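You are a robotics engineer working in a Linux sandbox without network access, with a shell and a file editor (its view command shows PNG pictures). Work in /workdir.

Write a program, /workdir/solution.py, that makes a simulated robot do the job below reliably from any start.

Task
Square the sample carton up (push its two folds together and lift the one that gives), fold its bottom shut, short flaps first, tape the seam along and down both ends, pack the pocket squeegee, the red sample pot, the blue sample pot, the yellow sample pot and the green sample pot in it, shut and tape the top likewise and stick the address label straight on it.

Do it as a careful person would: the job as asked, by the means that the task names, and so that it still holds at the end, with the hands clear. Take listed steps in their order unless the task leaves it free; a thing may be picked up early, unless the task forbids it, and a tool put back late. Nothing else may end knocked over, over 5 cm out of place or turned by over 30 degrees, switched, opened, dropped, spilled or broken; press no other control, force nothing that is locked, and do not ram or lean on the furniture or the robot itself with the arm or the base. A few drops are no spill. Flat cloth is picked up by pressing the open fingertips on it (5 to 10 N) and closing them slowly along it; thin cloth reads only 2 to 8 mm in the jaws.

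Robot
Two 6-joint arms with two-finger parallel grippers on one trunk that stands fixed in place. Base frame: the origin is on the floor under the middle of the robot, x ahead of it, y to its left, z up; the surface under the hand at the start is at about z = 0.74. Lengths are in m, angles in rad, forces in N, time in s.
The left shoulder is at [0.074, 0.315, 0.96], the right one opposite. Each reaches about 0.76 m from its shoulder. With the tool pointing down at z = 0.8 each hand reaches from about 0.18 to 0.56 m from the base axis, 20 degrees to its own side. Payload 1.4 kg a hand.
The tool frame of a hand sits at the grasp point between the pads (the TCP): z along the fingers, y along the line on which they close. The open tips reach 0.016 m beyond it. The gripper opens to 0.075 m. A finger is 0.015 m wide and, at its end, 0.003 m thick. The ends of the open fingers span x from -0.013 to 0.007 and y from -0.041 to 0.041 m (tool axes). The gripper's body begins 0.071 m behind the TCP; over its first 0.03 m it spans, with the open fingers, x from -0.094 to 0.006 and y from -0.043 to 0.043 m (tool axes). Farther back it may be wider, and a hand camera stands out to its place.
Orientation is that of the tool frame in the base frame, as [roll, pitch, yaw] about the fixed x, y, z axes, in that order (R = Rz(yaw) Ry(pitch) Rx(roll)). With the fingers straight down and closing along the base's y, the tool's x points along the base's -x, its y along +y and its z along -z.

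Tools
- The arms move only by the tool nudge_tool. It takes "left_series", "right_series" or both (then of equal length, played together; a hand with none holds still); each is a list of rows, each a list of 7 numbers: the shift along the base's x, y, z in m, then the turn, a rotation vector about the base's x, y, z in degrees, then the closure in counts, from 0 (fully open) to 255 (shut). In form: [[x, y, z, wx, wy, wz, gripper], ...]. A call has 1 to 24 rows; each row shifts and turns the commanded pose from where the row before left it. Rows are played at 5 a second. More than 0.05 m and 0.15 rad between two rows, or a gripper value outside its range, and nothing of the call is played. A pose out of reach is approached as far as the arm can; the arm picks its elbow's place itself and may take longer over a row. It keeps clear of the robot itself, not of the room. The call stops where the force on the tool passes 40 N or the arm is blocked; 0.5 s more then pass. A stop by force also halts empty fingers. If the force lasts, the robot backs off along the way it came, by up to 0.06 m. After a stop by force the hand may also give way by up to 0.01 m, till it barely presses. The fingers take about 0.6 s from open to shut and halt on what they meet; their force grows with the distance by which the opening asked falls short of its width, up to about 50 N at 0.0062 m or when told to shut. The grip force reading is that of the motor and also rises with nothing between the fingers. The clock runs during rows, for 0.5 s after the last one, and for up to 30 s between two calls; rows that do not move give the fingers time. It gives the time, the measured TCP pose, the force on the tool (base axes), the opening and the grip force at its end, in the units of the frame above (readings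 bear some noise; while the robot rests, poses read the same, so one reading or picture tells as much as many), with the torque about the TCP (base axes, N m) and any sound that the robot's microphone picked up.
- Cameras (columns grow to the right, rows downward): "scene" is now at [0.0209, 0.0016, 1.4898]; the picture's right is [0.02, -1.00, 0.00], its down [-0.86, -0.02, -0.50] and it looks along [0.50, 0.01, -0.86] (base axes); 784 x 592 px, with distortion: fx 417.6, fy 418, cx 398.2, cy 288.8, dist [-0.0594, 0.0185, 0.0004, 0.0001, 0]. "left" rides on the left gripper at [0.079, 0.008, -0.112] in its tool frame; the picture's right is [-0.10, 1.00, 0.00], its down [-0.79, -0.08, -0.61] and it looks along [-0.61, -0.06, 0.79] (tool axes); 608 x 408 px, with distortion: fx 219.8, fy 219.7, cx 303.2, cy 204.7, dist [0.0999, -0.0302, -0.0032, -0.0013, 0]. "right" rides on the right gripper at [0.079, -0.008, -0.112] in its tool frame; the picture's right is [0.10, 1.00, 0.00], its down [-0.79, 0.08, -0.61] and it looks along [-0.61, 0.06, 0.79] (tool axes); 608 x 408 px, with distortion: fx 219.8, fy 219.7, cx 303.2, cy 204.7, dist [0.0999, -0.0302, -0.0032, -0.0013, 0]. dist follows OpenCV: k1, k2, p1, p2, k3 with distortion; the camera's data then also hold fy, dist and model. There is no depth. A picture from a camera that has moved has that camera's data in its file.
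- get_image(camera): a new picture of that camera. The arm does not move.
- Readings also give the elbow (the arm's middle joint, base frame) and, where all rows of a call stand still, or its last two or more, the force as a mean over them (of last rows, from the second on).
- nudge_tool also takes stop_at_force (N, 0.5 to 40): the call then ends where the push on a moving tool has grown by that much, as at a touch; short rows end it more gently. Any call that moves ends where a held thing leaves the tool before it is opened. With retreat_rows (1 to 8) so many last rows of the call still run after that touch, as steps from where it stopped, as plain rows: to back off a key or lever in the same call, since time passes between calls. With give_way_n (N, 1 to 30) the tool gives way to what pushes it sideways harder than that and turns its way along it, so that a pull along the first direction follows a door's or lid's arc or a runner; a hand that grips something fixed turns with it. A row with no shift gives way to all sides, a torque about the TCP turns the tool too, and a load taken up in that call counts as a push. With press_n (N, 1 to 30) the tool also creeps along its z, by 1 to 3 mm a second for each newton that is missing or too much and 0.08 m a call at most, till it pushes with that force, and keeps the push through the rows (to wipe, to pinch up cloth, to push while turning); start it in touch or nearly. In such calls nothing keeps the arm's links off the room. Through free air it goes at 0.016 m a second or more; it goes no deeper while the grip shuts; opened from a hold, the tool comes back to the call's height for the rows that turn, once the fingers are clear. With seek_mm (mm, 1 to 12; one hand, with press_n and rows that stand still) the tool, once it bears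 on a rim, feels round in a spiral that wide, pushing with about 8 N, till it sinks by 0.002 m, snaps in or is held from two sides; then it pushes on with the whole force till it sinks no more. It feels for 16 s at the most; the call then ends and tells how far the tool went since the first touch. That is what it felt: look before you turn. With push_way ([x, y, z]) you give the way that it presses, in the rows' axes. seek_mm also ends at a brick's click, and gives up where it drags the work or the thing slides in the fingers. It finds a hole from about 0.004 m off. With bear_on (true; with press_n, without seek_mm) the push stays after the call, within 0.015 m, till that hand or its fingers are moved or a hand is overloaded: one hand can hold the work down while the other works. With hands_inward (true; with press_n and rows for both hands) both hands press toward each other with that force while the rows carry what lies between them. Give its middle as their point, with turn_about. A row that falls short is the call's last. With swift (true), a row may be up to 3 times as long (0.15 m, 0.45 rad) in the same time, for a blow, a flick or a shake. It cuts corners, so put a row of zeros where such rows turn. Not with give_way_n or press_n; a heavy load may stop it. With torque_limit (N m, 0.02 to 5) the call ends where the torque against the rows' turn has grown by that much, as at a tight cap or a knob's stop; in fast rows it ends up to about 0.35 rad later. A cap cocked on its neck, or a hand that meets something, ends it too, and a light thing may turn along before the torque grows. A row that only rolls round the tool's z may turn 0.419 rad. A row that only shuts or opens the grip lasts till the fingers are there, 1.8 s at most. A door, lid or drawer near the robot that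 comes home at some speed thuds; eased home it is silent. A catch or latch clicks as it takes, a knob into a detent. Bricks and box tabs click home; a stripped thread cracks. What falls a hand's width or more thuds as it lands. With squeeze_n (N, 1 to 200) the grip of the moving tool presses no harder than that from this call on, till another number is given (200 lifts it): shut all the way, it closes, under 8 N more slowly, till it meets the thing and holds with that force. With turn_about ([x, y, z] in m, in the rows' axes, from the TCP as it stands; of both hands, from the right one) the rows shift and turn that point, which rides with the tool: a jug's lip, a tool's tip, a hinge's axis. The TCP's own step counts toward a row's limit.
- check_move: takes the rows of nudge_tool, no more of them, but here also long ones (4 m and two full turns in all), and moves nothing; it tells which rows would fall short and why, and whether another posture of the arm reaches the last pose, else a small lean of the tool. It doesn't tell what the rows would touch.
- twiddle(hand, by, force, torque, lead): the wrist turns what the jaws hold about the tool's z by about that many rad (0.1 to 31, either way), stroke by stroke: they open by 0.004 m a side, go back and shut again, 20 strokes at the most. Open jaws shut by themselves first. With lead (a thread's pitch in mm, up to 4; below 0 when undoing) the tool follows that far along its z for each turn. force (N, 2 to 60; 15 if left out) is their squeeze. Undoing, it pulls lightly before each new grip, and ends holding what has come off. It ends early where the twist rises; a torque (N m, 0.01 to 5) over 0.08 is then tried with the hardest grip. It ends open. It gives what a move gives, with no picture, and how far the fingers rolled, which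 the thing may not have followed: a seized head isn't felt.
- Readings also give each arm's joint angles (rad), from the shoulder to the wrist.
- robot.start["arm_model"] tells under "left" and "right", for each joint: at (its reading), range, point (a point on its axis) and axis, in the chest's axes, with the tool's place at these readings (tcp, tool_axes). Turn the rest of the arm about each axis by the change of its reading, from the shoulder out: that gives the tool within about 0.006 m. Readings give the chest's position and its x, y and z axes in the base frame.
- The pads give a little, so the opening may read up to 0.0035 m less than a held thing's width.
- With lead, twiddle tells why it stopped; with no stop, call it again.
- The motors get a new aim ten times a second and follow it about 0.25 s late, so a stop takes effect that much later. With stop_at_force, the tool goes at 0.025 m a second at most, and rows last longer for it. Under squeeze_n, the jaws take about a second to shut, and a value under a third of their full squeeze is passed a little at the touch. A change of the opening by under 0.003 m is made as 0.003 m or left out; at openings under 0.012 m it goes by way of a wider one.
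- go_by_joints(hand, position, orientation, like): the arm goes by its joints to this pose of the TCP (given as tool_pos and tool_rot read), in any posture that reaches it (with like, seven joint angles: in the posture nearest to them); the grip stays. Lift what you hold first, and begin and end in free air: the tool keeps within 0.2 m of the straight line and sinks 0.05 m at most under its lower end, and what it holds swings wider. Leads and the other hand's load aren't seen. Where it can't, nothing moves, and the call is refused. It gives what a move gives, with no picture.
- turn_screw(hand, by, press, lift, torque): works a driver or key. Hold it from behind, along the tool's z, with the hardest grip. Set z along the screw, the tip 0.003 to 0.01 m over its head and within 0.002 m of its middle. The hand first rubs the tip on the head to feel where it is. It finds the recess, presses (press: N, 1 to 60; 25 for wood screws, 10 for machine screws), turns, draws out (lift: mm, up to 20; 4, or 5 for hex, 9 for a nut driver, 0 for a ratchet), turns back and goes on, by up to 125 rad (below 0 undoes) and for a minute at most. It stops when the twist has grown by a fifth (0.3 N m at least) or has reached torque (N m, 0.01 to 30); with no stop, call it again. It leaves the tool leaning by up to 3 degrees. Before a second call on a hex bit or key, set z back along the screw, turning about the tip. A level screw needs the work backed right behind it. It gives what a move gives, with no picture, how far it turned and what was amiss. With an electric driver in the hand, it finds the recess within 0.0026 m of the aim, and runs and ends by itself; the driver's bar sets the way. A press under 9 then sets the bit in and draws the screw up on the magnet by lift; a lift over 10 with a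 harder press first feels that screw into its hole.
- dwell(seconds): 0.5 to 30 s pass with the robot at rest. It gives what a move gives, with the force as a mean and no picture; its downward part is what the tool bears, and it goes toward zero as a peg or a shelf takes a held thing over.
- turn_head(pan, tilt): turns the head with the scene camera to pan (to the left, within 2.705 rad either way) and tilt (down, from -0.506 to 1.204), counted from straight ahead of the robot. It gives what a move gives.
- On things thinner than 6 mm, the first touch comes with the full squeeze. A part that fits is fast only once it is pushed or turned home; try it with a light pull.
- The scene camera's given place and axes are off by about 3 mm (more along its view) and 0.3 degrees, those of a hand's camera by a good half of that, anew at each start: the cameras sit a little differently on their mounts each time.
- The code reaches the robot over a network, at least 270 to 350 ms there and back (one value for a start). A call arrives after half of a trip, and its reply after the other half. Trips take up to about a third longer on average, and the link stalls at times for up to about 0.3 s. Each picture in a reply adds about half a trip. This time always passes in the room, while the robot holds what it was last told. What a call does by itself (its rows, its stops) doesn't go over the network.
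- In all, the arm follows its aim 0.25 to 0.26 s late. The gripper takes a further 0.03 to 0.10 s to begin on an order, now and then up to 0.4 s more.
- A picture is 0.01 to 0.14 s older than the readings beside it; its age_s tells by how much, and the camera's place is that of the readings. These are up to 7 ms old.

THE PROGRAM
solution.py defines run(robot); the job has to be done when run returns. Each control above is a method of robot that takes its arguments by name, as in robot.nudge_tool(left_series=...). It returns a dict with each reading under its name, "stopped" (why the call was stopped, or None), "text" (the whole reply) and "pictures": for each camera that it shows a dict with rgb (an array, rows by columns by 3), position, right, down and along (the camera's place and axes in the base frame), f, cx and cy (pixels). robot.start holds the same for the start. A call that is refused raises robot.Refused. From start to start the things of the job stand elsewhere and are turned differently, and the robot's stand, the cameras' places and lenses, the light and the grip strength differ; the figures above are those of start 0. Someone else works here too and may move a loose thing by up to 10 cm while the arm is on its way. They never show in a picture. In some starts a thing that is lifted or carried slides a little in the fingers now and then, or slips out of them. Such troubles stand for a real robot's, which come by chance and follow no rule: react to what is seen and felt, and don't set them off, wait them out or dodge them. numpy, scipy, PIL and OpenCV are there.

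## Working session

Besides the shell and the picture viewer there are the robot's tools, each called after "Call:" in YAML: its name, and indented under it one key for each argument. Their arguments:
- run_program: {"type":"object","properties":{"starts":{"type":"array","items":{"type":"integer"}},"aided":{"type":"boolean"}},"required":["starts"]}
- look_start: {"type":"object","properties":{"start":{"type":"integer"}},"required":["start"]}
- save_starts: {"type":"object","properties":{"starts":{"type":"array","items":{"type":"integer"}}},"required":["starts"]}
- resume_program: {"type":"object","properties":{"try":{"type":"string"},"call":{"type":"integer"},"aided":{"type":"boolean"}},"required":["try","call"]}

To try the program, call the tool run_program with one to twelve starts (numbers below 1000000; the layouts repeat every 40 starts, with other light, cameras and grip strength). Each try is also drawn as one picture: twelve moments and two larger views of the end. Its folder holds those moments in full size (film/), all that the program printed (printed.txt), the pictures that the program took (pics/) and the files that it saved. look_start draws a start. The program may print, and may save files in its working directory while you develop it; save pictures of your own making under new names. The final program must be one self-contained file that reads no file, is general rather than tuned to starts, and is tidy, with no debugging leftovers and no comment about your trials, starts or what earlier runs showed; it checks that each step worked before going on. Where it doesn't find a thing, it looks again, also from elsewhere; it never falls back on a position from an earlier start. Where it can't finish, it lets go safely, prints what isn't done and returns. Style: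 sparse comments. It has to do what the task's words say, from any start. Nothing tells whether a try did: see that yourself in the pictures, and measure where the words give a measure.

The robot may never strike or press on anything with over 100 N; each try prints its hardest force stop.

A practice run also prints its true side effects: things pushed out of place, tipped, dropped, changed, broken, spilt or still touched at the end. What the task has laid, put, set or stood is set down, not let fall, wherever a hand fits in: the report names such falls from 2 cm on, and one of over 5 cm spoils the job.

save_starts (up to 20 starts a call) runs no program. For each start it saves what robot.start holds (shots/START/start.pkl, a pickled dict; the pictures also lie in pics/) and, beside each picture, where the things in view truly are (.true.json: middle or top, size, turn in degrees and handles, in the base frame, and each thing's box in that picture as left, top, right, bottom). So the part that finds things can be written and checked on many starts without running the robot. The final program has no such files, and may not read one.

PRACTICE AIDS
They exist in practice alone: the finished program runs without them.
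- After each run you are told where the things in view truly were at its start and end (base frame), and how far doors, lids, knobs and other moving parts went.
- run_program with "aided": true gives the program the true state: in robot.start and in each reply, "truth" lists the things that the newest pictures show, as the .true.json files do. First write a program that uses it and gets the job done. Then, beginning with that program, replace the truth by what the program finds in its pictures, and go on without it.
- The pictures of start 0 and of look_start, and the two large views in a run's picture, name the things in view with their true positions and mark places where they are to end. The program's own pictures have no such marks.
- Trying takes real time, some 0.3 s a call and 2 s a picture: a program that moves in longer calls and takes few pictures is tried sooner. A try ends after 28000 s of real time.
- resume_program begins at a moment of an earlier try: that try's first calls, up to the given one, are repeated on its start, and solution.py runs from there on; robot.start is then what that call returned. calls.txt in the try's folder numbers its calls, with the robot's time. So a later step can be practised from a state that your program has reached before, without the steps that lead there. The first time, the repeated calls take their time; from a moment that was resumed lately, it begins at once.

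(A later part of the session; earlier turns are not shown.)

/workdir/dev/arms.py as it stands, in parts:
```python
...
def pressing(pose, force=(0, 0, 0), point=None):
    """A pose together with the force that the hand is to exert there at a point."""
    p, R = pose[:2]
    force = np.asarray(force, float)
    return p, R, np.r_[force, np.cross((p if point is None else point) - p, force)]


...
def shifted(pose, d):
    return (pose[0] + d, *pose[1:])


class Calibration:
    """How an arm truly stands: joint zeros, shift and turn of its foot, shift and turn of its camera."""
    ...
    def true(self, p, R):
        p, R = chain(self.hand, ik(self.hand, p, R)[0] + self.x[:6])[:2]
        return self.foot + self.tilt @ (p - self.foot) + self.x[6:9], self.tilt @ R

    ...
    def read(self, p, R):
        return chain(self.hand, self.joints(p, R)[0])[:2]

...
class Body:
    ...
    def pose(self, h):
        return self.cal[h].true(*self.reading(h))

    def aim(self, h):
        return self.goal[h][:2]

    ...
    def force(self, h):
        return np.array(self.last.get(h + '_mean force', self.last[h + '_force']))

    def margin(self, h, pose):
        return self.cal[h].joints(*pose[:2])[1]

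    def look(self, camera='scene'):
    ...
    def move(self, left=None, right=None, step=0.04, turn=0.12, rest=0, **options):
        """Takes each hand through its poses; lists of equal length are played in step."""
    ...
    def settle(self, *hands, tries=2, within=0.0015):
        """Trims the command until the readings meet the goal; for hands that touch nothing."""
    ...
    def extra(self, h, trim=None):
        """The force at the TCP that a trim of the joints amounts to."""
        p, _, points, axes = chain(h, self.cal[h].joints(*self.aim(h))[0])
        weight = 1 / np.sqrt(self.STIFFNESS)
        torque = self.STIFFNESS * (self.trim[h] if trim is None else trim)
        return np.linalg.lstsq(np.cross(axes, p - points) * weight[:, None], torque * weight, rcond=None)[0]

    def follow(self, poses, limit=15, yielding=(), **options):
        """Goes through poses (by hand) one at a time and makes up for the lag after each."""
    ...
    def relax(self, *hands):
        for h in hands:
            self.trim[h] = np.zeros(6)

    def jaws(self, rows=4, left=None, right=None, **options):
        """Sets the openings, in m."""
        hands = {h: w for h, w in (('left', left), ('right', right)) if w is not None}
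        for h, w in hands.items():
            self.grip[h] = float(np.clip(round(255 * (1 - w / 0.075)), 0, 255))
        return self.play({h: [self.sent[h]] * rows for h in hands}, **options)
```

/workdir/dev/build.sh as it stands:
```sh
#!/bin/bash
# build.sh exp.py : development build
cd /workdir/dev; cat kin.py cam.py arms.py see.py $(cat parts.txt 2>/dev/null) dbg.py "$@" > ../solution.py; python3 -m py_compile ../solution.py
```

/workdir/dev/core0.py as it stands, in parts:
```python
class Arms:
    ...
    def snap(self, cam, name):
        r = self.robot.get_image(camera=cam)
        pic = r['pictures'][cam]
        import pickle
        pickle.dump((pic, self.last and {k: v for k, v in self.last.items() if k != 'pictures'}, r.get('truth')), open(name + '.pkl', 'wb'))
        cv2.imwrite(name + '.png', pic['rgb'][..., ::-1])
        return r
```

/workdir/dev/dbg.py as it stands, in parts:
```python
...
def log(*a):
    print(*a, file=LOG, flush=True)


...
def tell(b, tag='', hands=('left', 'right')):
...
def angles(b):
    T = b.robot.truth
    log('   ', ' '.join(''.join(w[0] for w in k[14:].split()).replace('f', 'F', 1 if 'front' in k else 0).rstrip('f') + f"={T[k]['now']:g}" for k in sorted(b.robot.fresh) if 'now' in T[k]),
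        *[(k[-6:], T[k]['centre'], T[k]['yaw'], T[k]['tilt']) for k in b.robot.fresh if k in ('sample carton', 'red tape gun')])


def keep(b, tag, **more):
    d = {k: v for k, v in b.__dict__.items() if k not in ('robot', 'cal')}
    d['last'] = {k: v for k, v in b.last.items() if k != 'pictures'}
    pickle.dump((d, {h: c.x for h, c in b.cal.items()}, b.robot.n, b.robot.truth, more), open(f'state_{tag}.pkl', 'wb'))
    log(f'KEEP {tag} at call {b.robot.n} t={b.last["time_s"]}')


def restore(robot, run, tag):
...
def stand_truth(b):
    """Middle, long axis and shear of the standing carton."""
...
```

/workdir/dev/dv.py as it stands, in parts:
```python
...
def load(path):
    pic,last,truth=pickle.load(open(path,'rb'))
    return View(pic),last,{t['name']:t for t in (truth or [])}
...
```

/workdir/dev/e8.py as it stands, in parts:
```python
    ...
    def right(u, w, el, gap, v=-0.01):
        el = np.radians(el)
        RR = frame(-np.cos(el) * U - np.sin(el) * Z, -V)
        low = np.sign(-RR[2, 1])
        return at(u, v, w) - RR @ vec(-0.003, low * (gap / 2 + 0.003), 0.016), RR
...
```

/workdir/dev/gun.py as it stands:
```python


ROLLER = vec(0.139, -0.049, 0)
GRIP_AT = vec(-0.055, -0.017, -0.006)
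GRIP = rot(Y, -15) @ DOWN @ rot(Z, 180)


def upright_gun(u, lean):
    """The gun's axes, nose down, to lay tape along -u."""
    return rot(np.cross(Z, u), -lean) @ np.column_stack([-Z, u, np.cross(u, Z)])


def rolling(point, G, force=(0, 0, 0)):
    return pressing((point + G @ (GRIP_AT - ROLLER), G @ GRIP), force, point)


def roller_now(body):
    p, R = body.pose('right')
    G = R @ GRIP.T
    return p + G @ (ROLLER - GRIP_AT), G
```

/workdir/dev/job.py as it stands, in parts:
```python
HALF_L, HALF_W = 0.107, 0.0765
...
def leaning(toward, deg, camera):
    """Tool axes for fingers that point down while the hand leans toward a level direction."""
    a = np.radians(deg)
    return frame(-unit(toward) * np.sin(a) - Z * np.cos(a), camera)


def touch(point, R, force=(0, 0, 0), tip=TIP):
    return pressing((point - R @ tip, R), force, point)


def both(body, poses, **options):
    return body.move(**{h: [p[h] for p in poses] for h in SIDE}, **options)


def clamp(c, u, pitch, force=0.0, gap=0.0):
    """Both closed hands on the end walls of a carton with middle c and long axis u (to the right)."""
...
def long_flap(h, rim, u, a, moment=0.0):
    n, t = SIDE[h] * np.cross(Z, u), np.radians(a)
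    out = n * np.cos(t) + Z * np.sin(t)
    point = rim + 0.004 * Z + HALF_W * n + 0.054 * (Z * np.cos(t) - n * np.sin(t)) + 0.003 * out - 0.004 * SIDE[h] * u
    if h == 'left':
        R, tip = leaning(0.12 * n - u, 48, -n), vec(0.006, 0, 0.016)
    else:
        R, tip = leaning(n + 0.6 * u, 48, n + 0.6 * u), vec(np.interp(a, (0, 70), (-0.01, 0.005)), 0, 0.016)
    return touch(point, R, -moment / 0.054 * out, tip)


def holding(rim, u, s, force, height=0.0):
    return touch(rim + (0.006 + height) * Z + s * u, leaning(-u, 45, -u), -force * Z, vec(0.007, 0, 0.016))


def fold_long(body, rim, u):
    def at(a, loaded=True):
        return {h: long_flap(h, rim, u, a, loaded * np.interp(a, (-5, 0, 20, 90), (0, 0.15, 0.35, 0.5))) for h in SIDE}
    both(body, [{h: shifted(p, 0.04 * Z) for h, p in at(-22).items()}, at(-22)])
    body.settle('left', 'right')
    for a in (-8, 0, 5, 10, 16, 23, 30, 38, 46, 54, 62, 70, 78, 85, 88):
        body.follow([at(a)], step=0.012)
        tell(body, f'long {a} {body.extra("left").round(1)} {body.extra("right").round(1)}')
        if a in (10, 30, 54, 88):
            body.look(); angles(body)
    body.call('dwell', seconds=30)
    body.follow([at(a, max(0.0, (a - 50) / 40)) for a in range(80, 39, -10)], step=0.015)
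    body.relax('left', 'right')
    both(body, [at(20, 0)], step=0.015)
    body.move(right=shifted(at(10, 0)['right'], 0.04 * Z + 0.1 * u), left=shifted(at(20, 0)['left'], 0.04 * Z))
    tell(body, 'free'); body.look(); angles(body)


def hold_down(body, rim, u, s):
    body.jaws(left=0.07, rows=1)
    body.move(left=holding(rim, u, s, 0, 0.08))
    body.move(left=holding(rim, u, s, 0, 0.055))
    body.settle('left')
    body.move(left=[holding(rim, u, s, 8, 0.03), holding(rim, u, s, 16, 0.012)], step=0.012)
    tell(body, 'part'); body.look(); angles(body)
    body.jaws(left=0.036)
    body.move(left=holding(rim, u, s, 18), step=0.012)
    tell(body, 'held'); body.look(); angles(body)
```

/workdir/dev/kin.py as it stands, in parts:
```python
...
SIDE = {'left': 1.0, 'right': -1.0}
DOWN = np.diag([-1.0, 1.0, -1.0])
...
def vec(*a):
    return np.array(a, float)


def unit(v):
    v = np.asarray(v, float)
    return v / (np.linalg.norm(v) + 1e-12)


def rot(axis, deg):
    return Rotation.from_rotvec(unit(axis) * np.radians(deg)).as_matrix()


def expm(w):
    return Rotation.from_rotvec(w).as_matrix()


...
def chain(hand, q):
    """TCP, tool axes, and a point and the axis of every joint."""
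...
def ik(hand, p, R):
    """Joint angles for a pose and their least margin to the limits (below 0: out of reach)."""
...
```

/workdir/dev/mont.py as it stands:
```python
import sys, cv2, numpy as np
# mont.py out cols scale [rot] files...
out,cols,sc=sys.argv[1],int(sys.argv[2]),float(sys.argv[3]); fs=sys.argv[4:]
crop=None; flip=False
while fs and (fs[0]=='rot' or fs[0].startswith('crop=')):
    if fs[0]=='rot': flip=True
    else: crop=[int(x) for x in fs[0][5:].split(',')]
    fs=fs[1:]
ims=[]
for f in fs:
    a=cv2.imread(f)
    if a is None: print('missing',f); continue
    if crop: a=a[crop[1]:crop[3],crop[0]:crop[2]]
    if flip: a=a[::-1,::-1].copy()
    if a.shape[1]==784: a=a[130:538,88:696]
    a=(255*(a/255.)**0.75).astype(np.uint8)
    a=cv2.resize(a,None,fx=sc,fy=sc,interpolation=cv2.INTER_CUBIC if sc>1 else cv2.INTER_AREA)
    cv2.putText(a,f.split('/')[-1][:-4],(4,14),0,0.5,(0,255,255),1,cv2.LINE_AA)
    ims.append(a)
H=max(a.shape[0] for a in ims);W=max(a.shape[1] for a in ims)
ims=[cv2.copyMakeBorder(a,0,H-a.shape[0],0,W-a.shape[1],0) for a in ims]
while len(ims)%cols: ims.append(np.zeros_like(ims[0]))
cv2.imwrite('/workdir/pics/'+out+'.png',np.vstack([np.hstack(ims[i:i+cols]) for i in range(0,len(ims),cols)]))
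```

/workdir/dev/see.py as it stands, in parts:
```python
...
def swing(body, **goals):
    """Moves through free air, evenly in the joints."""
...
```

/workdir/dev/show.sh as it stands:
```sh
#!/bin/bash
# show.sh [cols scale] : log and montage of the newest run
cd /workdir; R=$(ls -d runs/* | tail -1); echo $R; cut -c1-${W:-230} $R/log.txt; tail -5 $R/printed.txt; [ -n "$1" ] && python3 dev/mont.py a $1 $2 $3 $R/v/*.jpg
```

```bash
cd /workdir/dev; cat > geo.py <<'E'
from dv import *
exec(open('/workdir/dev/job.py').read()); exec(open('/workdir/dev/gun.py').read())
def seg(a,b,r,n=8): return [np.r_[a+t*(b-a),r] for t in np.linspace(0,1,n)]
def balls(h,pose,width=0.02):
    p,R=pose[:2]; q,m=ik(h,p,R); P=chain(h,q)[2]; T=lambda *v:p+R@vec(*v)
    B=seg(P[1],P[2],.04)+seg(P[2],P[3],.042,12)+seg(P[3],P[4],.04,3)+seg(P[4],T(-.044,0,-.11),.034,4)
    for y in (-.025,.025): B+=seg(T(-.075,y,-.087),T(-.012,y,-.087),.02,4)
    B+=seg(T(0,0,-.115),T(.079,0,-.118),.008,6)+[np.r_[T(.083,0,-.118),.018]]
    for s in (-1,1):
        for t in np.linspace(0,1,6): B.append(np.r_[T(-.003-.025*t,s*(width/2+.012*t),.012-.08*t),.006+.016*t])
    return np.array(B),m,q
def gun_balls(pose):
    p,R=pose[:2]; G=R@GRIP.T; o=p-G@GRIP_AT
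    B=seg(o+G@vec(-.145,-.017,0),o+G@vec(-.03,-.017,0),.015)
    for a in range(0,360,30):
        for z in (-.016,.016): B.append(np.r_[o+G@vec(.036+.042*np.cos(np.radians(a)),.009+.042*np.sin(np.radians(a)),z),.013])
    return np.array(B+seg(o+G@vec(.139,-.049,-.02),o+G@vec(.139,-.049,.02),.012,3))
def gap(A,B): return (np.linalg.norm(A[:,None,:3]-B[None,:,:3],axis=2)-A[:,None,3]-B[None,:,3]).min()
def post(A): return (np.hypot(A[:,0],A[:,1])-A[:,3]-.025).min()
def slab(A):
    A=A[8:]; dx=np.maximum(A[:,0]-.165,0); dz=np.maximum(A[:,2]-.895,0)
    return (np.hypot(dx,dz)-A[:,3]).min()
E
cat > k7.py <<'E'
from geo import *
import geo
for alpha in (15,0,30):
  geo.GRIP=GRIP=rot(Y,-alpha)@DOWN@rot(Z,180)
  for c in ((0.40,-0.09),(0.46,-0.09)):
    for az in (-60,-52,-45,-38,-30):
        s=f'a{alpha} {c} {az}'
        for top in (0.919,0.85):
            u=rot(Z,az)@X; w=np.cross(Z,u); rim=vec(*c,top)
            way=[geo.rolling(rim+a*u+z*Z,upright_gun(u,l)) for a,z,l in ((.14,-.055,5),(0.04,0.012,15),(-.03,.012,20),(-.08,.012,30),(-.115,.008,42),(-.121,-.02,47),(-.121,-.055,47),(-.17,-.055,47))]
            Rb=[balls('right',p) for p in way]; A=[np.r_[b[0],geo.gun_balls(p)] for b,p in zip(Rb,way)]
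            best=(-1,)
            for sh in (-0.08,-0.04,0,0.04):
                for laz in range(0,91,15):
                    for tilt in (30,40,50,60):
                        d=rot(Z,laz)@w
                        for cam in (0,60,-60):
                            L=touch(rim+sh*u+0.052*w,leaning(d,tilt,rot(Z,cam)@vec(-.7,.7,0)))
                            B,m,q=balls('left',L,0)
                            if m>0.15 and B[:,2].min()>top-0.002:
                                g=min(gap(a,B) for a in A[1:])
                                gg=min(gap(a,B[:-12]) for a in A[1:])
                                best=max(best,(round(min(g,0.015)+gg,3),round(g,3),round(gg,3),sh,laz,tilt,cam))
            s+=f' | m {min(b[1] for b in Rb):.2f} post {min(post(b[0]) for b in Rb):.3f} slab {min(slab(b[0]) for b in Rb):.3f} L {best[1:]}'
        print(s,flush=True)
E
time python3 k7.py | sed 's/np.float64//g'
```

```text
a15 (0.4, -0.09) -60 | m 0.42 post 0.019 slab 0.073 L ((0.007), (0.007), -0.08, 60, 60, 0) | m 0.42 post 0.020 slab 0.004 L ((0.009), (0.009), -0.08, 45, 60, 0)
a15 (0.4, -0.09) -52 | m 0.49 post 0.001 slab 0.073 L ((0.018), (0.025), -0.08, 45, 60, 0) | m 0.49 post 0.001 slab 0.004 L ((0.018), (0.039), -0.08, 45, 60, 0)
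a15 (0.4, -0.09) -45 | m 0.55 post -0.014 slab 0.073 L ((0.018), (0.047), -0.08, 45, 60, 0) | m 0.55 post -0.014 slab 0.004 L ((0.018), (0.052), -0.08, 30, 60, 60)
a15 (0.4, -0.09) -38 | m 0.62 post -0.028 slab 0.073 L ((0.019), (0.082), -0.08, 15, 60, 60) | m 0.48 post -0.028 slab 0.004 L ((0.019), (0.082), -0.08, 15, 60, 60)
a15 (0.4, -0.09) -30 | m 0.46 post -0.021 slab 0.073 L ((0.019), (0.086), -0.08, 0, 60, 60) | m 0.30 post -0.021 slab 0.004 L ((0.019), (0.086), -0.08, 0, 60, 60)
a15 (0.46, -0.09) -60 | m 0.54 post 0.057 slab 0.089 L ((-0.007), (-0.007), -0.08, 60, 60, 60) | m 0.54 post 0.058 slab 0.042 L ((0.001), (0.001), -0.08, 60, 60, 0)
a15 (0.46, -0.09) -52 | m 0.63 post 0.044 slab 0.080 L ((0.014), (0.014), -0.08, 45, 60, 0) | m 0.63 post 0.044 slab 0.025 L ((0.018), (0.032), -0.08, 45, 60, 0)
a15 (0.46, -0.09) -45 | m 0.71 post 0.033 slab 0.076 L ((0.018), (0.047), -0.08, 45, 60, 0) | m 0.69 post 0.033 slab 0.014 L ((0.02), (0.047), -0.04, 45, 60, 0)
a15 (0.46, -0.09) -38 | m 0.64 post 0.028 slab 0.074 L ((0.018), (0.069), -0.08, 30, 60, 0) | m 0.51 post 0.028 slab 0.009 L ((0.02), (0.07), -0.04, 30, 60, 0)
a15 (0.46, -0.09) -30 | m 0.48 post 0.026 slab 0.073 L ((0.02), (0.084), -0.04, 15, 60, 60) | m 0.33 post 0.026 slab 0.006 L ((0.02), (0.084), -0.04, 15, 60, 60)
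a0 (0.4, -0.09) -60 | m 0.59 post 0.022 slab 0.054 L ((0.007), (0.007), -0.08, 60, 60, 0) | m 0.33 post 0.022 slab 0.005 L ((0.018), (0.018), -0.08, 45, 60, 0)
a0 (0.4, -0.09) -52 | m 0.56 post 0.006 slab 0.050 L ((0.018), (0.025), -0.08, 45, 60, 0) | m 0.24 post 0.006 slab -0.012 L ((0.018), (0.039), -0.08, 45, 60, 0)
a0 (0.4, -0.09) -45 | m 0.54 post -0.005 slab 0.050 L ((0.018), (0.047), -0.08, 45, 60, 0) | m 0.17 post -0.005 slab -0.018 L ((0.018), (0.052), -0.08, 30, 60, 60)
a0 (0.4, -0.09) -38 | m 0.39 post -0.014 slab 0.050 L ((0.019), (0.082), -0.08, 15, 60, 60) | m 0.10 post -0.014 slab -0.018 L ((0.019), (0.082), -0.08, 15, 60, 60)
a0 (0.4, -0.09) -30 | m 0.24 post 0.006 slab 0.050 L ((0.019), (0.086), -0.08, 0, 60, 60) | m 0.03 post 0.006 slab -0.018 L ((0.019), (0.086), -0.08, 0, 60, 60)
a0 (0.46, -0.09) -60 | m 0.63 post 0.063 slab 0.090 L ((-0.007), (-0.007), -0.08, 60, 60, 60) | m 0.37 post 0.063 slab 0.044 L ((0.001), (0.001), -0.08, 60, 60, 0)
a0 (0.46, -0.09) -52 | m 0.57 post 0.052 slab 0.077 L ((0.014), (0.014), -0.08, 45, 60, 0) | m 0.27 post 0.052 slab 0.039 L ((0.018), (0.032), -0.08, 45, 60, 0)
a0 (0.46, -0.09) -45 | m 0.54 post 0.048 slab 0.069 L ((0.018), (0.047), -0.08, 45, 60, 0) | m 0.19 post 0.048 slab 0.028 L ((0.02), (0.047), -0.04, 45, 60, 0)
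a0 (0.46, -0.09) -38 | m 0.44 post 0.044 slab 0.064 L ((0.018), (0.069), -0.08, 30, 60, 0) | m 0.12 post 0.044 slab 0.026 L ((0.02), (0.07), -0.04, 30, 60, 0)
a0 (0.46, -0.09) -30 | m 0.29 post 0.056 slab 0.061 L ((0.02), (0.084), -0.04, 15, 60, 60) | m 0.05 post 0.056 slab 0.022 L ((0.02), (0.084), -0.04, 15, 60, 60)
a30 (0.4, -0.09) -60 | m 0.38 post 0.024 slab 0.098 L ((-0.003), (-0.003), -0.08, 60, 60, 0) | m 0.38 post 0.024 slab 0.029 L ((0.008), (0.008), -0.08, 60, 50, 0)
a30 (0.4, -0.09) -52 | m 0.42 post 0.004 slab 0.098 L ((0.017), (0.019), -0.08, 60, 50, 0) | m 0.42 post 0.004 slab 0.029 L ((0.018), (0.024), -0.08, 45, 60, 60)
a30 (0.4, -0.09) -45 | m 0.46 post -0.014 slab 0.098 L ((0.018), (0.047), -0.08, 45, 60, 0) | m 0.46 post -0.014 slab 0.029 L ((0.018), (0.052), -0.08, 30, 60, 60)
a30 (0.4, -0.09) -38 | m 0.51 post -0.032 slab 0.098 L ((0.019), (0.082), -0.08, 15, 60, 60) | m 0.51 post -0.032 slab 0.029 L ((0.019), (0.082), -0.08, 15, 60, 60)
a30 (0.4, -0.09) -30 | m 0.56 post -0.051 slab 0.098 L ((0.019), (0.086), -0.08, 0, 60, 60) | m 0.56 post -0.051 slab 0.029 L ((0.019), (0.086), -0.08, 0, 60, 60)
a30 (0.46, -0.09) -60 | m 0.45 post 0.059 slab 0.103 L ((-0.008), (-0.008), -0.08, 60, 60, 60) | m 0.45 post 0.059 slab 0.041 L ((0.001), (0.001), -0.08, 60, 60, 0)
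a30 (0.46, -0.09) -52 | m 0.52 post 0.044 slab 0.099 L ((0.013), (0.013), -0.08, 60, 60, 0) | m 0.52 post 0.043 slab 0.031 L ((0.018), (0.022), -0.08, 45, 60, 0)
a30 (0.46, -0.09) -45 | m 0.58 post 0.030 slab 0.098 L ((0.018), (0.045), -0.08, 45, 60, 0) | m 0.58 post 0.031 slab 0.029 L ((0.018), (0.047), -0.08, 45, 60, 0)
a30 (0.46, -0.09) -38 | m 0.63 post 0.018 slab 0.098 L ((0.018), (0.069), -0.08, 30, 60, 0) | m 0.64 post 0.018 slab 0.029 L ((0.02), (0.07), -0.04, 30, 60, 0)
a30 (0.46, -0.09) -30 | m 0.37 post 0.009 slab 0.098 L ((0.02), (0.084), -0.04, 15, 60, 60) | m 0.55 post 0.009 slab 0.029 L ((0.02), (0.084), -0.04, 15, 60, 60)
real	0m30.220s
user	0m30.346s
sys	0m0.052s
```

```bash
cd /workdir/dev
python3 - <<'E'
from geo import *
for r in ('033','034','035','036'):
    for f in sorted(glob.glob(f'/workdir/runs/{r}*/v/*.pkl')):
        v=pickle.load(open(f,'rb'))
        if 'red tape gun' in v['truth'] and v['hands']['right'][2]<0.03:
            p,R,_=v['hands']['right']; G=R@GRIP.T; o=p-G@GRIP_AT; t=v['truth']['red tape gun']
            e=vec(*t['centre'])-o
            print(r,v['n'],o.round(3),'err',(e*1000).round(),'gun frame',(e@G*1000).round(),'q',ik('right',p,R)[0].round(2), 'tilt',t['tilt'],round(np.degrees(np.arccos(G[2,2]))))
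d,cal,*_=pickle.load(open('/workdir/runs/034_start16/state_cut.pkl','rb'))
for h in cal: print(h,np.degrees(cal[h][:6]).round(2),cal[h][6:9],np.degrees(cal[h][9:12]).round(2),cal[h][12:15],np.degrees(cal[h][15:]).round(2))
print(d['head'])
E
```

```text
033 192 [ 0.404 -0.551  0.768] err [0. 1. 1.] gun frame [0. 1. 1.] q [-0.96  0.68  1.93  0.43  1.33  1.94] tilt 0 1
033 194 [ 0.397 -0.493  1.01 ] err [-2. -4.  1.] gun frame [-3. -3.  1.] q [-0.89  0.26  1.49  1.33  1.33  1.83] tilt 1 1
033 197 [ 0.571 -0.277  1.141] err [ 6. -2.  7.] gun frame [-6.  5. -4.] q [-0.05  0.16  1.32  0.39  1.07 -0.23] tilt 89 90
033 199 [ 0.543 -0.223  1.011] err [ 7. -2.  7.] gun frame [-7.  5. -5.] q [ 0.1   0.03  1.99 -0.16  1.21 -0.19] tilt 88 90
033 205 [ 0.53  -0.194  1.063] err [ 7. -4.  8.] gun frame [-7.  8. -5.] q [ 0.18 -0.04  1.88 -0.02  1.28 -0.14] tilt 90 91
033 213 [ 0.483 -0.163  1.002] err [ 8. -6.  9.] gun frame [-5. 11. -5.] q [ 0.53 -0.05  2.09 -0.1   1.86 -0.33] tilt 83 83
034 206 [ 0.496 -0.148  1.069] err [ 7. -0. 11.] gun frame [-10.   6.  -6.] q [ 0.41 -0.11  1.92  0.02  1.53 -0.25] tilt 89 90
034 209 [ 0.469 -0.103  1.068] err [ 8. -1. 12.] gun frame [-10.   8.  -7.] q [ 0.6  -0.12  1.93  0.02  1.73 -0.23] tilt 89 89
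034 211 [ 0.469 -0.102  1.068] err [ 8. -1. 12.] gun frame [-10.   8.  -7.] q [ 0.6  -0.11  1.93  0.02  1.74 -0.23] tilt 89 89
034 215 [0.377 0.075 1.052] err [7. 4. 9.] gun frame [-6.  6. -8.] q [ 1.25  0.35  1.68 -0.19  2.49 -0.64] tilt 90 90
034 219 [0.352 0.128 1.014] err [5. 7. 5.] gun frame [-7.  2. -8.] q [ 1.34  0.58  1.53 -0.23  2.6  -0.69] tilt 89 90
034 222 [0.359 0.111 0.959] err [3. 8. 6.] gun frame [-8.  2. -7.] q [ 1.32  0.64  1.68 -0.44  2.6  -0.71] tilt 89 89
034 226 [0.39  0.047 0.982] err [6. 5. 8.] gun frame [-8.  2. -7.] q [ 1.12  0.24  1.93 -0.26  2.28 -0.26] tilt 88 89
034 229 [0.353 0.125 1.064] err [7. 2. 8.] gun frame [-7.  5. -8.] q [ 1.27  0.38  1.42  0.12  2.42 -0.18] tilt 90 91
035 232 [ 0.61  -0.35   1.159] err [ 7. -1.  6.] gun frame [-5.  5. -6.] q [-0.2   0.36  1.    0.52  0.96 -0.37] tilt 89 90
035 234 [ 0.61 -0.35  1.16] err [7. 0. 5.] gun frame [-5.  4. -6.] q [-0.2   0.36  1.    0.52  0.96 -0.37] tilt 89 90
036 219 [0.362 0.107 1.024] err [6. 8. 5.] gun frame [-6.  2. -8.] q [ 1.31  0.52  1.57 -0.19  2.57 -0.69] tilt 88 89
036 221 [0.362 0.107 1.029] err [5. 8. 4.] gun frame [-7.  1. -8.] q [ 1.32  0.53  1.57 -0.24  2.6  -0.73] tilt 89 90
036 223 [0.363 0.102 1.013] err [4. 9. 5.] gun frame [-8.  1. -8.] q [ 1.31  0.53  1.63 -0.3   2.59 -0.74] tilt 89 90
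036 225 [0.366 0.096 1.   ] err [4. 9. 5.] gun frame [-8.  1. -8.] q [ 1.3   0.53  1.69 -0.37  2.59 -0.74] tilt 89 90
036 227 [0.369 0.089 0.982] err [ 4. 10.  6.] gun frame [-8.  1. -8.] q [ 1.29  0.54  1.75 -0.44  2.58 -0.74] tilt 89 90
036 232 [ 0.516 -0.179  1.157] err [ 7. -1.  7.] gun frame [-6.  5. -6.] q [ 0.28 -0.02  1.48  0.36  1.41 -0.22] tilt 89 90
left [0.08 0.6  0.32 2.46 0.29 0.32] [ 0.0008 -0.0009 -0.0007] [ 0.14 -0.48 -0.02] [-0.0014  0.0006  0.0036] [-0.2   0.05 -0.03]
right [-0.23  0.18  0.14  1.26 -1.17 -0.03] [-0.0048 -0.0029 -0.002 ] [-0.2  -0.44 -0.06] [ 0.0002  0.0011 -0.0014] [-0.17  0.01 -0.03]
[-0.0003  0.0015  0.0075 -0.0025 -0.0015 -0.0005]
```

```bash
cd /workdir/dev; python3 - <<'E'
from geo import *
rng=np.random.default_rng(1)
def ok(q):
    p,R=chain('right',q)[:2]; B=np.r_[balls('right',(p,R))[0][8:],gun_balls((p,R))]
    lo=(B[:,2]-B[:,3])
    box=(np.hypot(B[:,0]-.47,B[:,1]+.095)<.2)
    return lo.min()>0.85 and (lo[box].min() if box.any() else 2)>0.96 and (B[:,0]+B[:,3]).max()<0.66 and post(B)>.07 and (np.hypot(np.maximum(B[:,0]-.165,0),np.maximum(B[:,2]-.895,0))-B[:,3]).min()>.05 and B[:,1].min()>-.72 and np.hypot(p[0]-.06,p[1]+.3)>.25 and gap(gun_balls((p,R)),balls('right',(p,R))[0][:22])>.03
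q=np.array([1.27,0.38,1.42,0.12,2.42,-0.18]); Q=[]
while len(Q)<36:
    c=np.array([rng.uniform(-.7,.9),rng.uniform(-.3,.9),rng.uniform(1,2.3),rng.uniform(-.4,1.4),rng.uniform(.7,2.4),rng.uniform(-1.8,1.8)])
    if all(ok(q+t*(c-q)) for t in np.linspace(0.15 if not Q else 0,1,12)): Q.append(c); q=c
np.save('Q.npy',Q); print(np.array(Q).std(0))
E
cat > e22.py <<'E'


def run(robot):
    b, m = restore(robot, '034_start16', 'cut')
    b.move(right=shifted(b.aim('right'), 0.06 * Z))
    for q in np.load('/workdir/dev/Q.npy'):
        swing(b, right=b.cal['right'].true(*chain('right', q)[:2]))
        b.look('right')
E
python3 - <<'E'
import numpy as np
s=open('/workdir/dev/e22.py').read().replace("np.load('/workdir/dev/Q.npy')","np.array("+str(np.load('/workdir/dev/Q.npy').round(2).tolist())+")")
open('/workdir/dev/e22.py','w').write(s)
E
./build.sh e22.py
```

```text
[0.4544 0.2139 0.2842 0.5261 0.4502 1.0532]
```

Call:
resume_program:
  try: "034_start16"
  call: 229
  aided: true

```text
start 16: the program ran to its end; ended at 704 s after 81 calls; force stops 0; side effects: parcel gun is still touched; picture: runs/037_start16/film.png
truly, at the start (base frame, m): sample carton middle [0.407, -0.03, 0.742], turned -85.0 degrees; pocket squeegee middle [0.456, 0.258, 0.755], turned 105.0 degrees; sample carton inside top [0.363, -0.034, 0.818], turned -85.0 degrees; red sample pot middle [0.387, 0.2, 0.765], turned 90.0 degrees; blue sample pot middle [0.37, 0.285, 0.765], turned 99.0 degrees; yellow sample pot middle [0.304, 0.183, 0.765], turned 108.0 degrees; green sample pot middle [0.287, 0.268, 0.765], turned 117.0 degrees; address label middle [0.483, -0.394, 0.815], turned -91.0 degrees; sample carton front bottom flap middle [0.319, -0.038,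 0.742], turned to 0.0 degrees (shut 90.0, open 0.0); sample carton left bottom flap middle [0.32, -0.007, 0.748], turned to 0.0 degrees (shut 90.0, open 0.0); sample carton back bottom flap middle [0.331, -0.187, 0.751], turned to 0.0 degrees (shut 90.0, open 0.0); goods tray middle [0.379, 0.243, 0.746], turned 102.0 degrees; sample carton left wall middle [0.405, 0.0, 0.748], turned to 2.0 degrees (shut 90.0, open 0.0); sample carton back wall middle [0.419, -0.18, 0.751], turned to 178.0 degrees (shut 90.0, open 0.0); sample carton left top flap middle [0.49, 0.006, 0.748], turned to 0.0 degrees (shut 90.0, open 0.0); sample carton front top flap middle [0.496, -0.023, 0.742], turned to 0.0 degrees (shut 90.0, open 0.0)
truly, at the end (base frame, m): sample carton middle [0.404, -0.13, 0.866], turned -63.0 degrees; pocket squeegee middle [0.456, 0.258, 0.755], turned 105.0 degrees; sample carton inside top [0.472, -0.095, 0.911], turned -63.0 degrees; red sample pot middle [0.387, 0.2, 0.765], turned 90.0 degrees; blue sample pot middle [0.37, 0.285, 0.765], turned 99.0 degrees; yellow sample pot middle [0.304, 0.183, 0.765], turned 108.0 degrees; green sample pot middle [0.287, 0.268, 0.765], turned 117.0 degrees; address label middle [0.483, -0.394, 0.815], turned -91.0 degrees; red tape gun middle [0.448, -0.551, 1.071], turned -114.0 degrees; goods tray middle [0.379, 0.243, 0.746], turned 102.0 degrees; label feeder middle [0.509, -0.394, 0.777], turned -91.0 degrees; sample carton right wall middle [0.522, -0.19, 0.866], turned to 89.4 degrees (shut 90.0, open 0.0); sample carton right bottom flap middle [0.504, -0.156, 0.912], turned to 91.6 degrees (shut 90.0, open 0.0); sample carton front bottom flap middle [0.438, -0.113, 0.917], turned to 90.4 degrees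 (shut 90.0, open 0.0)
truly, parts that move: sample carton front bottom flap turns from 90 (shut) to 0 (open) degrees: 0 at the start, 0 to 90.4 on the way, 90.4 at the end; sample carton left bottom flap turns from 90 (shut) to 0 (open) degrees: 0 at the start, 0 to 91.5 on the way, 91.5 at the end; sample carton back bottom flap turns from 90 (shut) to 0 (open) degrees: 0 at the start, 0 to 90.4 on the way, 90.4 at the end; sample carton left wall turns from 90 (shut) to 0 (open) degrees: 2 at the start, 2 to 89.4 on the way, 89.4 at the end; sample carton back wall turns from 90 (shut) to 0 (open) degrees: 178 at the start, 90.6 to 178 on the way, 90.6 at the end; sample carton left top flap turns from 90 (shut) to 0 (open) degrees: 0 at the start, 0 to 1.2 on the way, 1.2 at the end; sample carton front top flap turns from 90 (shut) to 0 (open) degrees: 0 at the start, 0 to 1.4 on the way, 1.4 at the end; sample carton right bottom flap turns from 90 (shut) to 0 (open) degrees: 91.6 at the start, 91.6 to 91.6 on the way, 91.6 at the end
```

```bash
cd /workdir/dev; ./show.sh | head; cat > cal3.py <<'E'
from geo import *
D=[]
for f in sorted(glob.glob('/workdir/runs/037*/v/*right.pkl')):
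    v=pickle.load(open(f,'rb'))
    if 'red tape gun' in v['truth']: t=v['truth']['red tape gun']; D.append((ik('right',*v['reading'])[0],vec(*t['centre']),t['tilt'],t['yaw']))
print(len(D))
def torque(q):
    p,R,P,A=chain('right',q)
    M=[(1.4,.5*(P[1]+P[2]),2),(1.0,.5*(P[2]+P[3]),3),(.45,P[4],4),(.4,p+R@vec(-.044,0,-.14),5),(.5,p+R@vec(-.03,0,-.08),6),(.38,p+R@GRIP.T@(vec(.015,0,0)-GRIP_AT),6)]
    return np.array([sum(A[j]@np.cross(c-P[j],-9.81*m*Z) for m,c,k in M if j<k) for j in range(6)])
TAU=[torque(d[0]) for d in D]
def model(x,q,tau):
    p,R=chain('right',q+x[:6]+x[18:24]*tau+x[24:30]*np.tanh(tau/0.1)+x[30:36]*(q-vec(0,.3,1.6,.5,1.57,0)))[:2]
    foot=vec(.06,-.3,.92); T=expm(x[9:12]); p,R=foot+T@(p-foot)+x[6:9],T@R
    G=R@GRIP.T; return p-G@(GRIP_AT+x[12:15]),G@expm(x[15:18])
def res(x):
    o=[]
    for (q,c,tilt,yaw),tau in zip(D,TAU):
        p,G=model(x,q,tau); o.append(np.r_[(p-c)*1000,np.degrees(np.arccos(G[2,2]))-tilt])
    return np.array(o)
sig=np.r_[np.radians([3]*6),[.02]*3,np.radians([1]*3),[.005]*3,np.radians([1]*3),[.003]*3,[.03]*3,np.radians([1]*6),[.02]*6]
for name,free in (('zeros',np.r_[0:6,12:18]),('+shift',np.r_[0:9,12:18]),('+tilt',np.r_[0:18]),('flex',np.r_[0:6,12:24]),('flex+shift',np.r_[0:9,12:24]),('lash+shift',np.r_[0:9,12:18,24:30]),('gain+shift',np.r_[0:9,12:18,30:36]),('all',np.r_[0:36])):
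    def full(y): x=np.zeros(36); x[free]=y; return x
    x=full(least_squares(lambda y:np.r_[res(full(y)).ravel(),0.5*y/sig[free]],np.zeros(len(free)),x_scale=sig[free]).x)
    print(name,'rms',res(x).std(0).round(2),'q',np.degrees(x[:6]).round(2),'sh',(x[6:9]*1e3).round(1),'tl',np.degrees(x[9:12]).round(2),'grip',(x[12:15]*1e3).round(1),np.degrees(x[15:18]).round(1))
    if x[18:].any(): print('     flex deg/Nm',np.degrees(x[18:24]).round(2),'lash',np.degrees(x[24:30]).round(2),'gain',x[30:].round(3))
E
python3 cal3.py
```

```text
runs/037_start16
36
zeros rms [1.5  1.88 0.79 0.28] q [-0.46  0.88 -0.51  1.55 -1.46 -0.47] sh [0. 0. 0.] tl [0. 0. 0.] grip [10.3 -0.4 -2.6] [ 0.3 -0.5 -0. ]
+shift rms [0.82 1.09 0.87 0.29] q [-0.38  0.33 -0.59  2.04 -1.16 -0.36] sh [ 3.9 -0.5 -3.8] tl [0. 0. 0.] grip [10.6 -0.1 -3.2] [ 0.3 -0.6 -0. ]
+tilt rms [0.78 1.05 0.88 0.28] q [-0.35  0.34 -0.38  2.01 -1.13 -0.35] sh [ 5.  -0.7 -4. ] tl [-0.03 -0.25 -0.04] grip [10.6  0.  -3.1] [ 0.3 -0.6 -0. ]
flex rms [0.93 1.78 0.72 0.31] q [-0.48  0.66 -1.22  0.86 -1.41 -0.52] sh [0. 0. 0.] tl [0. 0. 0.] grip [ 9.3 -0.3 -1.5] [ 0.3 -0.5 -0. ]
     flex deg/Nm [0.   0.01 0.08 0.52 0.68 1.61] lash [0. 0. 0. 0. 0. 0.] gain [0. 0. 0. 0. 0. 0.]
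flex+shift rms [0.52 0.97 0.5  0.26] q [-0.4  -0.13 -0.79  1.45 -1.17 -0.4 ] sh [ 4.3 -0.7 -1.8] tl [0. 0. 0.] grip [ 9.8 -0.2 -2.5] [ 0.3 -0.6 -0. ]
     flex deg/Nm [0.   0.03 0.08 0.27 0.69 1.42] lash [0. 0. 0. 0. 0. 0.] gain [0. 0. 0. 0. 0. 0.]
lash+shift rms [0.79 0.98 0.86 0.28] q [-0.34  0.18 -0.38  1.64 -1.11 -0.39] sh [ 4.2 -0.8 -2.8] tl [0. 0. 0.] grip [10.2 -0.2 -2.9] [ 0.3 -0.5 -0. ]
     flex deg/Nm [0. 0. 0. 0. 0. 0.] lash [ 0.    0.02 -0.04  0.4   0.26  0.27] gain [0. 0. 0. 0. 0. 0.]
gain+shift rms [0.68 1.04 0.65 0.31] q [-0.37  0.08 -0.36  2.27 -1.1  -0.36] sh [ 5.2 -0.5 -3.6] tl [0. 0. 0.] grip [10.4 -0.1 -2.4] [ 0.3 -0.5 -0. ]
     flex deg/Nm [0. 0. 0. 0. 0. 0.] lash [0. 0. 0. 0. 0. 0.] gain [ 0.002  0.007  0.003 -0.005 -0.006  0.   ]
all rms [0.45 0.81 0.38 0.23] q [-0.34  0.21 -0.17  1.38 -1.06 -0.41] sh [ 7.  -0.7 -1.7] tl [ 0.01 -0.41 -0.04] grip [ 9.5 -0.1 -2.3] [ 0.3 -0.6 -0. ]
     flex deg/Nm [ 0.   -0.01  0.06  0.31  0.63  1.04] lash [-0.    0.02 -0.02  0.08  0.11  0.36] gain [ 0.002  0.011  0.003  0.001 -0.001  0.001]
```

```bash
cd /workdir/dev; cat >> cal3.py <<'E'
free=np.r_[0:9,12:24]
x=full(least_squares(lambda y:np.r_[res(full(y)).ravel(),0.5*y/sig[free]],np.zeros(len(free)),x_scale=sig[free]).x)
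d,cal,*_=pickle.load(open('/workdir/runs/034_start16/state_cut.pkl','rb')); C=Calibration('right',cal['right'])
for p,R in ((vec(.4,-.1,.8),DOWN),(vec(.4,-.1,.95),rot(Y,-40)@DOWN),(vec(.35,-.55,.78),DOWN),(vec(.45,-.1,1.1),rot(Y,-100)@DOWN),(vec(.35,.1,1.0),rot(Z,30)@rot(Y,-90)@DOWN)):
    q=ik('right',p,R)[0]; pt,G=model(x,q,torque(q)*0.6); pt=pt+G@(GRIP_AT+x[12:15])
    print(p,'fit-survey',((pt-C.true(p,R)[0])*1000).round(1))
E
python3 cal3.py | tail -5; grep -v '^  #' ../runs/006_start16/log.txt | head -20;  grep -v '^  #' ../runs/006_start5/log.txt | head -20
```

```text
[ 0.4 -0.1  0.8] fit-survey [12.3  3.4  0.9]
[ 0.4  -0.1   0.95] fit-survey [11.2  2.4  2.1]
[ 0.35 -0.55  0.78] fit-survey [11.4 -0.5 -0.4]
[ 0.45 -0.1   1.1 ] fit-survey [12.   0.9  1.8]
[0.35 0.1  1.  ] fit-survey [11.8  3.1  3. ]
[ 0.3971 -0.032  -1.4904] -85.3917931932227 {'name': 'sample carton', 'centre': [0.407, -0.03, 0.742], 'size': [0.21, 0.101, 0.004], 'yaw': -85.0, 'tilt': 0, 'foot_top_z': [0.74, 0.743]} 4.776884394
head [-0.264   1.4526  7.4684] [-0.1441 -0.0857 -0.0259]
left [0.1 0.6 0.3 2.5 0.3 0.3] [ 0.8 -0.9 -0.7] [ 0.1 -0.5 -0. ] [-1.4  0.6  3.6] [-0.2  0.  -0. ]
right [-0.2  0.2  0.1  1.3 -1.2 -0. ] [-4.8 -2.9 -2. ] [-0.2 -0.4 -0.1] [ 0.2  1.1 -1.4] [-0.2  0.  -0. ]
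KEEP cal at call 31 t=76.5
[ 0.4876  0.0151 -1.4151] -81.08188935396132 {'name': 'sample carton', 'centre': [0.49, 0.011, 0.742], 'size': [0.21, 0.101, 0.004], 'yaw': -81.0, 'tilt': 0, 'foot_top_z': [0.74, 0.743]} 5.765333862
head [-0.1978  1.4855  8.6422] [-0.2647 -0.0125 -0.0716]
left [-0.3  0.5  0.9  3.1 -0.   0.7] [10.8  2.8  0.6] [-0.1 -0.6  0.1] [ 0.3 -0.1  3.6] [ 0.2  0.1 -0. ]
right [-0.4  0.2  0.1 -4.1 -3.9 -0. ] [-17.9  -5.2   4.2] [-0.4 -0.3 -0.1] [ 0.8 -0.2  0.5] [-0.1  0.1  0. ]
KEEP cal at call 31 t=79.8
```

```bash
cd /workdir/dev
cat >> dbg.py <<'E'


def fix_frame(b, d=(0.011, 0.002, 0.001)):
    d = vec(*d)
    for h in SIDE:
        x = b.cal[h].x.copy(); x[6:9] += d
        b.cal[h] = Calibration(h, x); b.goal[h] = shifted(b.goal[h], d)


def standing(b):
    P = stand_truth(b)
    u = unit((P['right'] - P['left']) * vec(1, 1, 0)) if 'right' in P and 'left' in P else None
    if u is None:
        c = b.robot.truth['sample carton inside']
        return vec(*c['top'][:2], 0.913), rot(Z, c['yaw']) @ X
    return vec(*(0.5 * (P['left'] + P['right']))[:2], 0.913), u


def gtell(b, tag, rim, u):
    r, G = roller_now(b)
    p, R = b.aim('right')
    r0 = p + R @ GRIP.T @ (ROLLER - GRIP_AT)
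    C = np.column_stack([u, np.cross(Z, u), Z])
    log(f'#{b.robot.n} {tag} roller {((r - rim) @ C * 1000).round()} lag {((r - r0) @ C * 1000).round()} F {(b.force("right") @ C).round()} Fl {(b.force("left") @ C).round()} l {((b.pose("left")[0] - rim) @ C * 1000).round()}')
E
python3 - <<'E'
s=open('job.py').read()
s=s.replace("leaning(0.12 * n - u, 48, -n)","leaning(0.3 * n - u, 50, -n)")
s=s.replace('''        tell(body, f'long {a} {body.extra("left").round(1)} {body.extra("right").round(1)}')
        if a in (10, 30, 54, 88):
''','''        if a in (16, 38, 62, 88):
            tell(body, f'long {a} {body.extra("left").round(1)} {body.extra("right").round(1)}')
''')
i=s.index('def hold_down')
s=s[:i]+'''def hold_down(body, rim, u, s):
    body.jaws(left=0.07, rows=1)
    body.move(left=holding(rim, u, s, 0, 0.08))
    body.move(left=holding(rim, u, s, 0, 0.05))
    body.settle('left')
    body.follow([{'left': holding(rim, u, s, f, z)} for f, z in ((2, 0.032), (5, 0.022), (9, 0.012), (14, 0.002))], step=0.012)
    body.jaws(left=0.036)
    body.follow([{'left': holding(rim, u, s, 18)}] * 2, yielding=('left',), step=0.012)
    tell(body, 'held'); body.look(); angles(body)


def carry(body, c, u, c1, u1):
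    both(body, [clamp(c + 0.1 * Z, u, 30, 0, 0.04), clamp(c, u, 22, 0, 0.02)])
    body.settle('left', 'right')
    both(body, [clamp(c, u, 22), clamp(c, u, 22, 6), clamp(c + 0.02 * Z, u, 22, 6), clamp(c1 + 0.02 * Z, u1, 22, 6),
                clamp(c1 - 0.002 * Z, u1, 22, 6), clamp(c1, u1, 22), clamp(c1, u1, 22, 0, 0.03)], step=0.012, turn=0.05)
    both(body, [clamp(c1 + 0.15 * Z, u1, 45, 0, 0.03)])
'''
open('job.py','w').write(s)
s=open('gun.py').read()
s+='''

def take_gun(body, o, yaw):
    g = o + rot(Z, yaw) @ GRIP_AT
    while body.margin('right', (g, rot(Z, yaw) @ GRIP)) < 0.1:
        yaw += 2
    R = rot(Z, yaw) @ GRIP
    body.jaws(right=0.07, rows=1)
    swing(body, right=(g + 0.2 * Z, rot(Z, 15) @ R))
    body.move(right=(g + 0.05 * Z, R))
    body.settle('right')
    body.move(right=(g, R), step=0.015)
    body.settle('right')
    body.jaws(right=0, rows=5)
    body.load['right'] = 3.7, GRIP.T @ (vec(0.015, 0, 0) - GRIP_AT)
    body.move(right=[(g + 0.1 * Z, R), (g + vec(0, 0.05, 0.25), rot(Z, 15) @ R)], step=0.025)


def corner_hold(top, u, force, height=0.0):
    w = np.cross(Z, u)
    return touch(top - 0.07 * u + 0.054 * w + height * Z, leaning(w - u, 58, vec(-1, 1, 0)), -force * Z, vec(0.004, 0, 0.016))


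def lay_tape(body, rim, u):
    top, end, r = rim + 0.006 * Z, HALF_L + 0.002, 0.012

    def go(*way):
        ok = body.move(right=[rolling(top + s * u + z * Z, upright_gun(u, lean), f) for s, z, lean, f in way], step=0.008, turn=0.05)
        gtell(body, f'{way[-1][0]:.3f} {way[-1][1]:.3f} {way[-1][2]} {ok}', top, u)
    body.move(right=rolling(top + (end + r + 0.015) * u - 0.055 * Z, upright_gun(u, 5)), step=0.025)
    body.settle('right')
    go((end + r, -0.055, 5, 0 * u), (end + r, -0.055, 5, -4 * u))
    go((end + r, -0.012, 5, -4 * u))
    go((end + r, -0.008, 5, -1 * u), (end + r, 0.018, 8, -0.5 * u))
    go((end - 0.012, 0.018, 12, 0 * u))
    body.settle('right')
    go((end - 0.014, r, 12, 0 * u), (end - 0.016, r, 12, -6 * Z))
    go((0.025, r, 15, -9 * Z))
    body.look(); angles(body)
    keep(body, 'half', rim=rim, u=u)
    body.relax('left')
    p = pressing(body.pose('left'))
    body.move(left=[shifted(p, 0.02 * Z)], step=0.015)
    body.jaws(left=0, rows=1)
    body.move(left=[corner_hold(top, u, 0, 0.03), corner_hold(top, u, 0, 0.012)], step=0.02)
    body.settle('left')
    body.follow([{'left': corner_hold(top, u, f)} for f in (3, 8, 12, 12)], yielding=('left',), step=0.012)
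    body.look(); angles(body)
    go((-0.02, r, 20, -8 * Z), (-0.085, r, 36, -8 * Z))
    go((-0.1, r, 42, -4 * Z), (-end - 0.008, 0.006, 45, -2 * Z))
    body.look(); angles(body)
    go((-end - r, -0.012, 47, 0 * u), (-end - r, -0.014, 47, 4 * u))
    go((-end - r, -0.058, 47, 4 * u))
    body.look(); angles(body)
    keep(body, 'down', rim=rim, u=u)
    for lean in (42, 37, 32):
        go((-end - r, -0.058, lean, 4 * u))
    go((-end - r, -0.058, 32, 0 * u), (-end - 0.03, -0.05, 30, 0 * u), (-end - 0.03, 0.0, 22, 0 * u))
    go((-end - 0.02, 0.06, 15, 0 * u))
    body.move(right=rolling(top + 0.2 * u + 0.07 * Z, upright_gun(u, 10)))
    body.look(); angles(body)
'''
open('gun.py','w').write(s)
E
cat > e23.py <<'E'


def run(robot):
    b, m = restore(robot, '030_start16', 'short')
    fix_frame(b)
    carry(b, vec(*m['rim'][:2], 0.87), m['u'], vec(0.425, -0.09, 0.87), rot(Z, -52) @ X)
    b.look(); angles(b)
    rim, u = standing(b); log(rim, u)
    keep(b, 'turned', rim=rim, u=u)
    fold_long(b, rim, u)
    keep(b, 'long')
    take_gun(b, vec(0.407, -0.555, 0.769), 7)
    b.look(); angles(b)
    rim, u = standing(b); log(rim, u)
    hold_down(b, rim, u, -0.04)
    rim, u = standing(b); log(rim, u)
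    swing(b, right=rolling(rim + 0.18 * u + 0.07 * Z, upright_gun(u, 5)))
    keep(b, 'held', rim=rim, u=u)
    lay_tape(b, rim, u)
    keep(b, 'taped', rim=rim, u=u)
E
./build.sh e23.py
```

```text
(no output)
```

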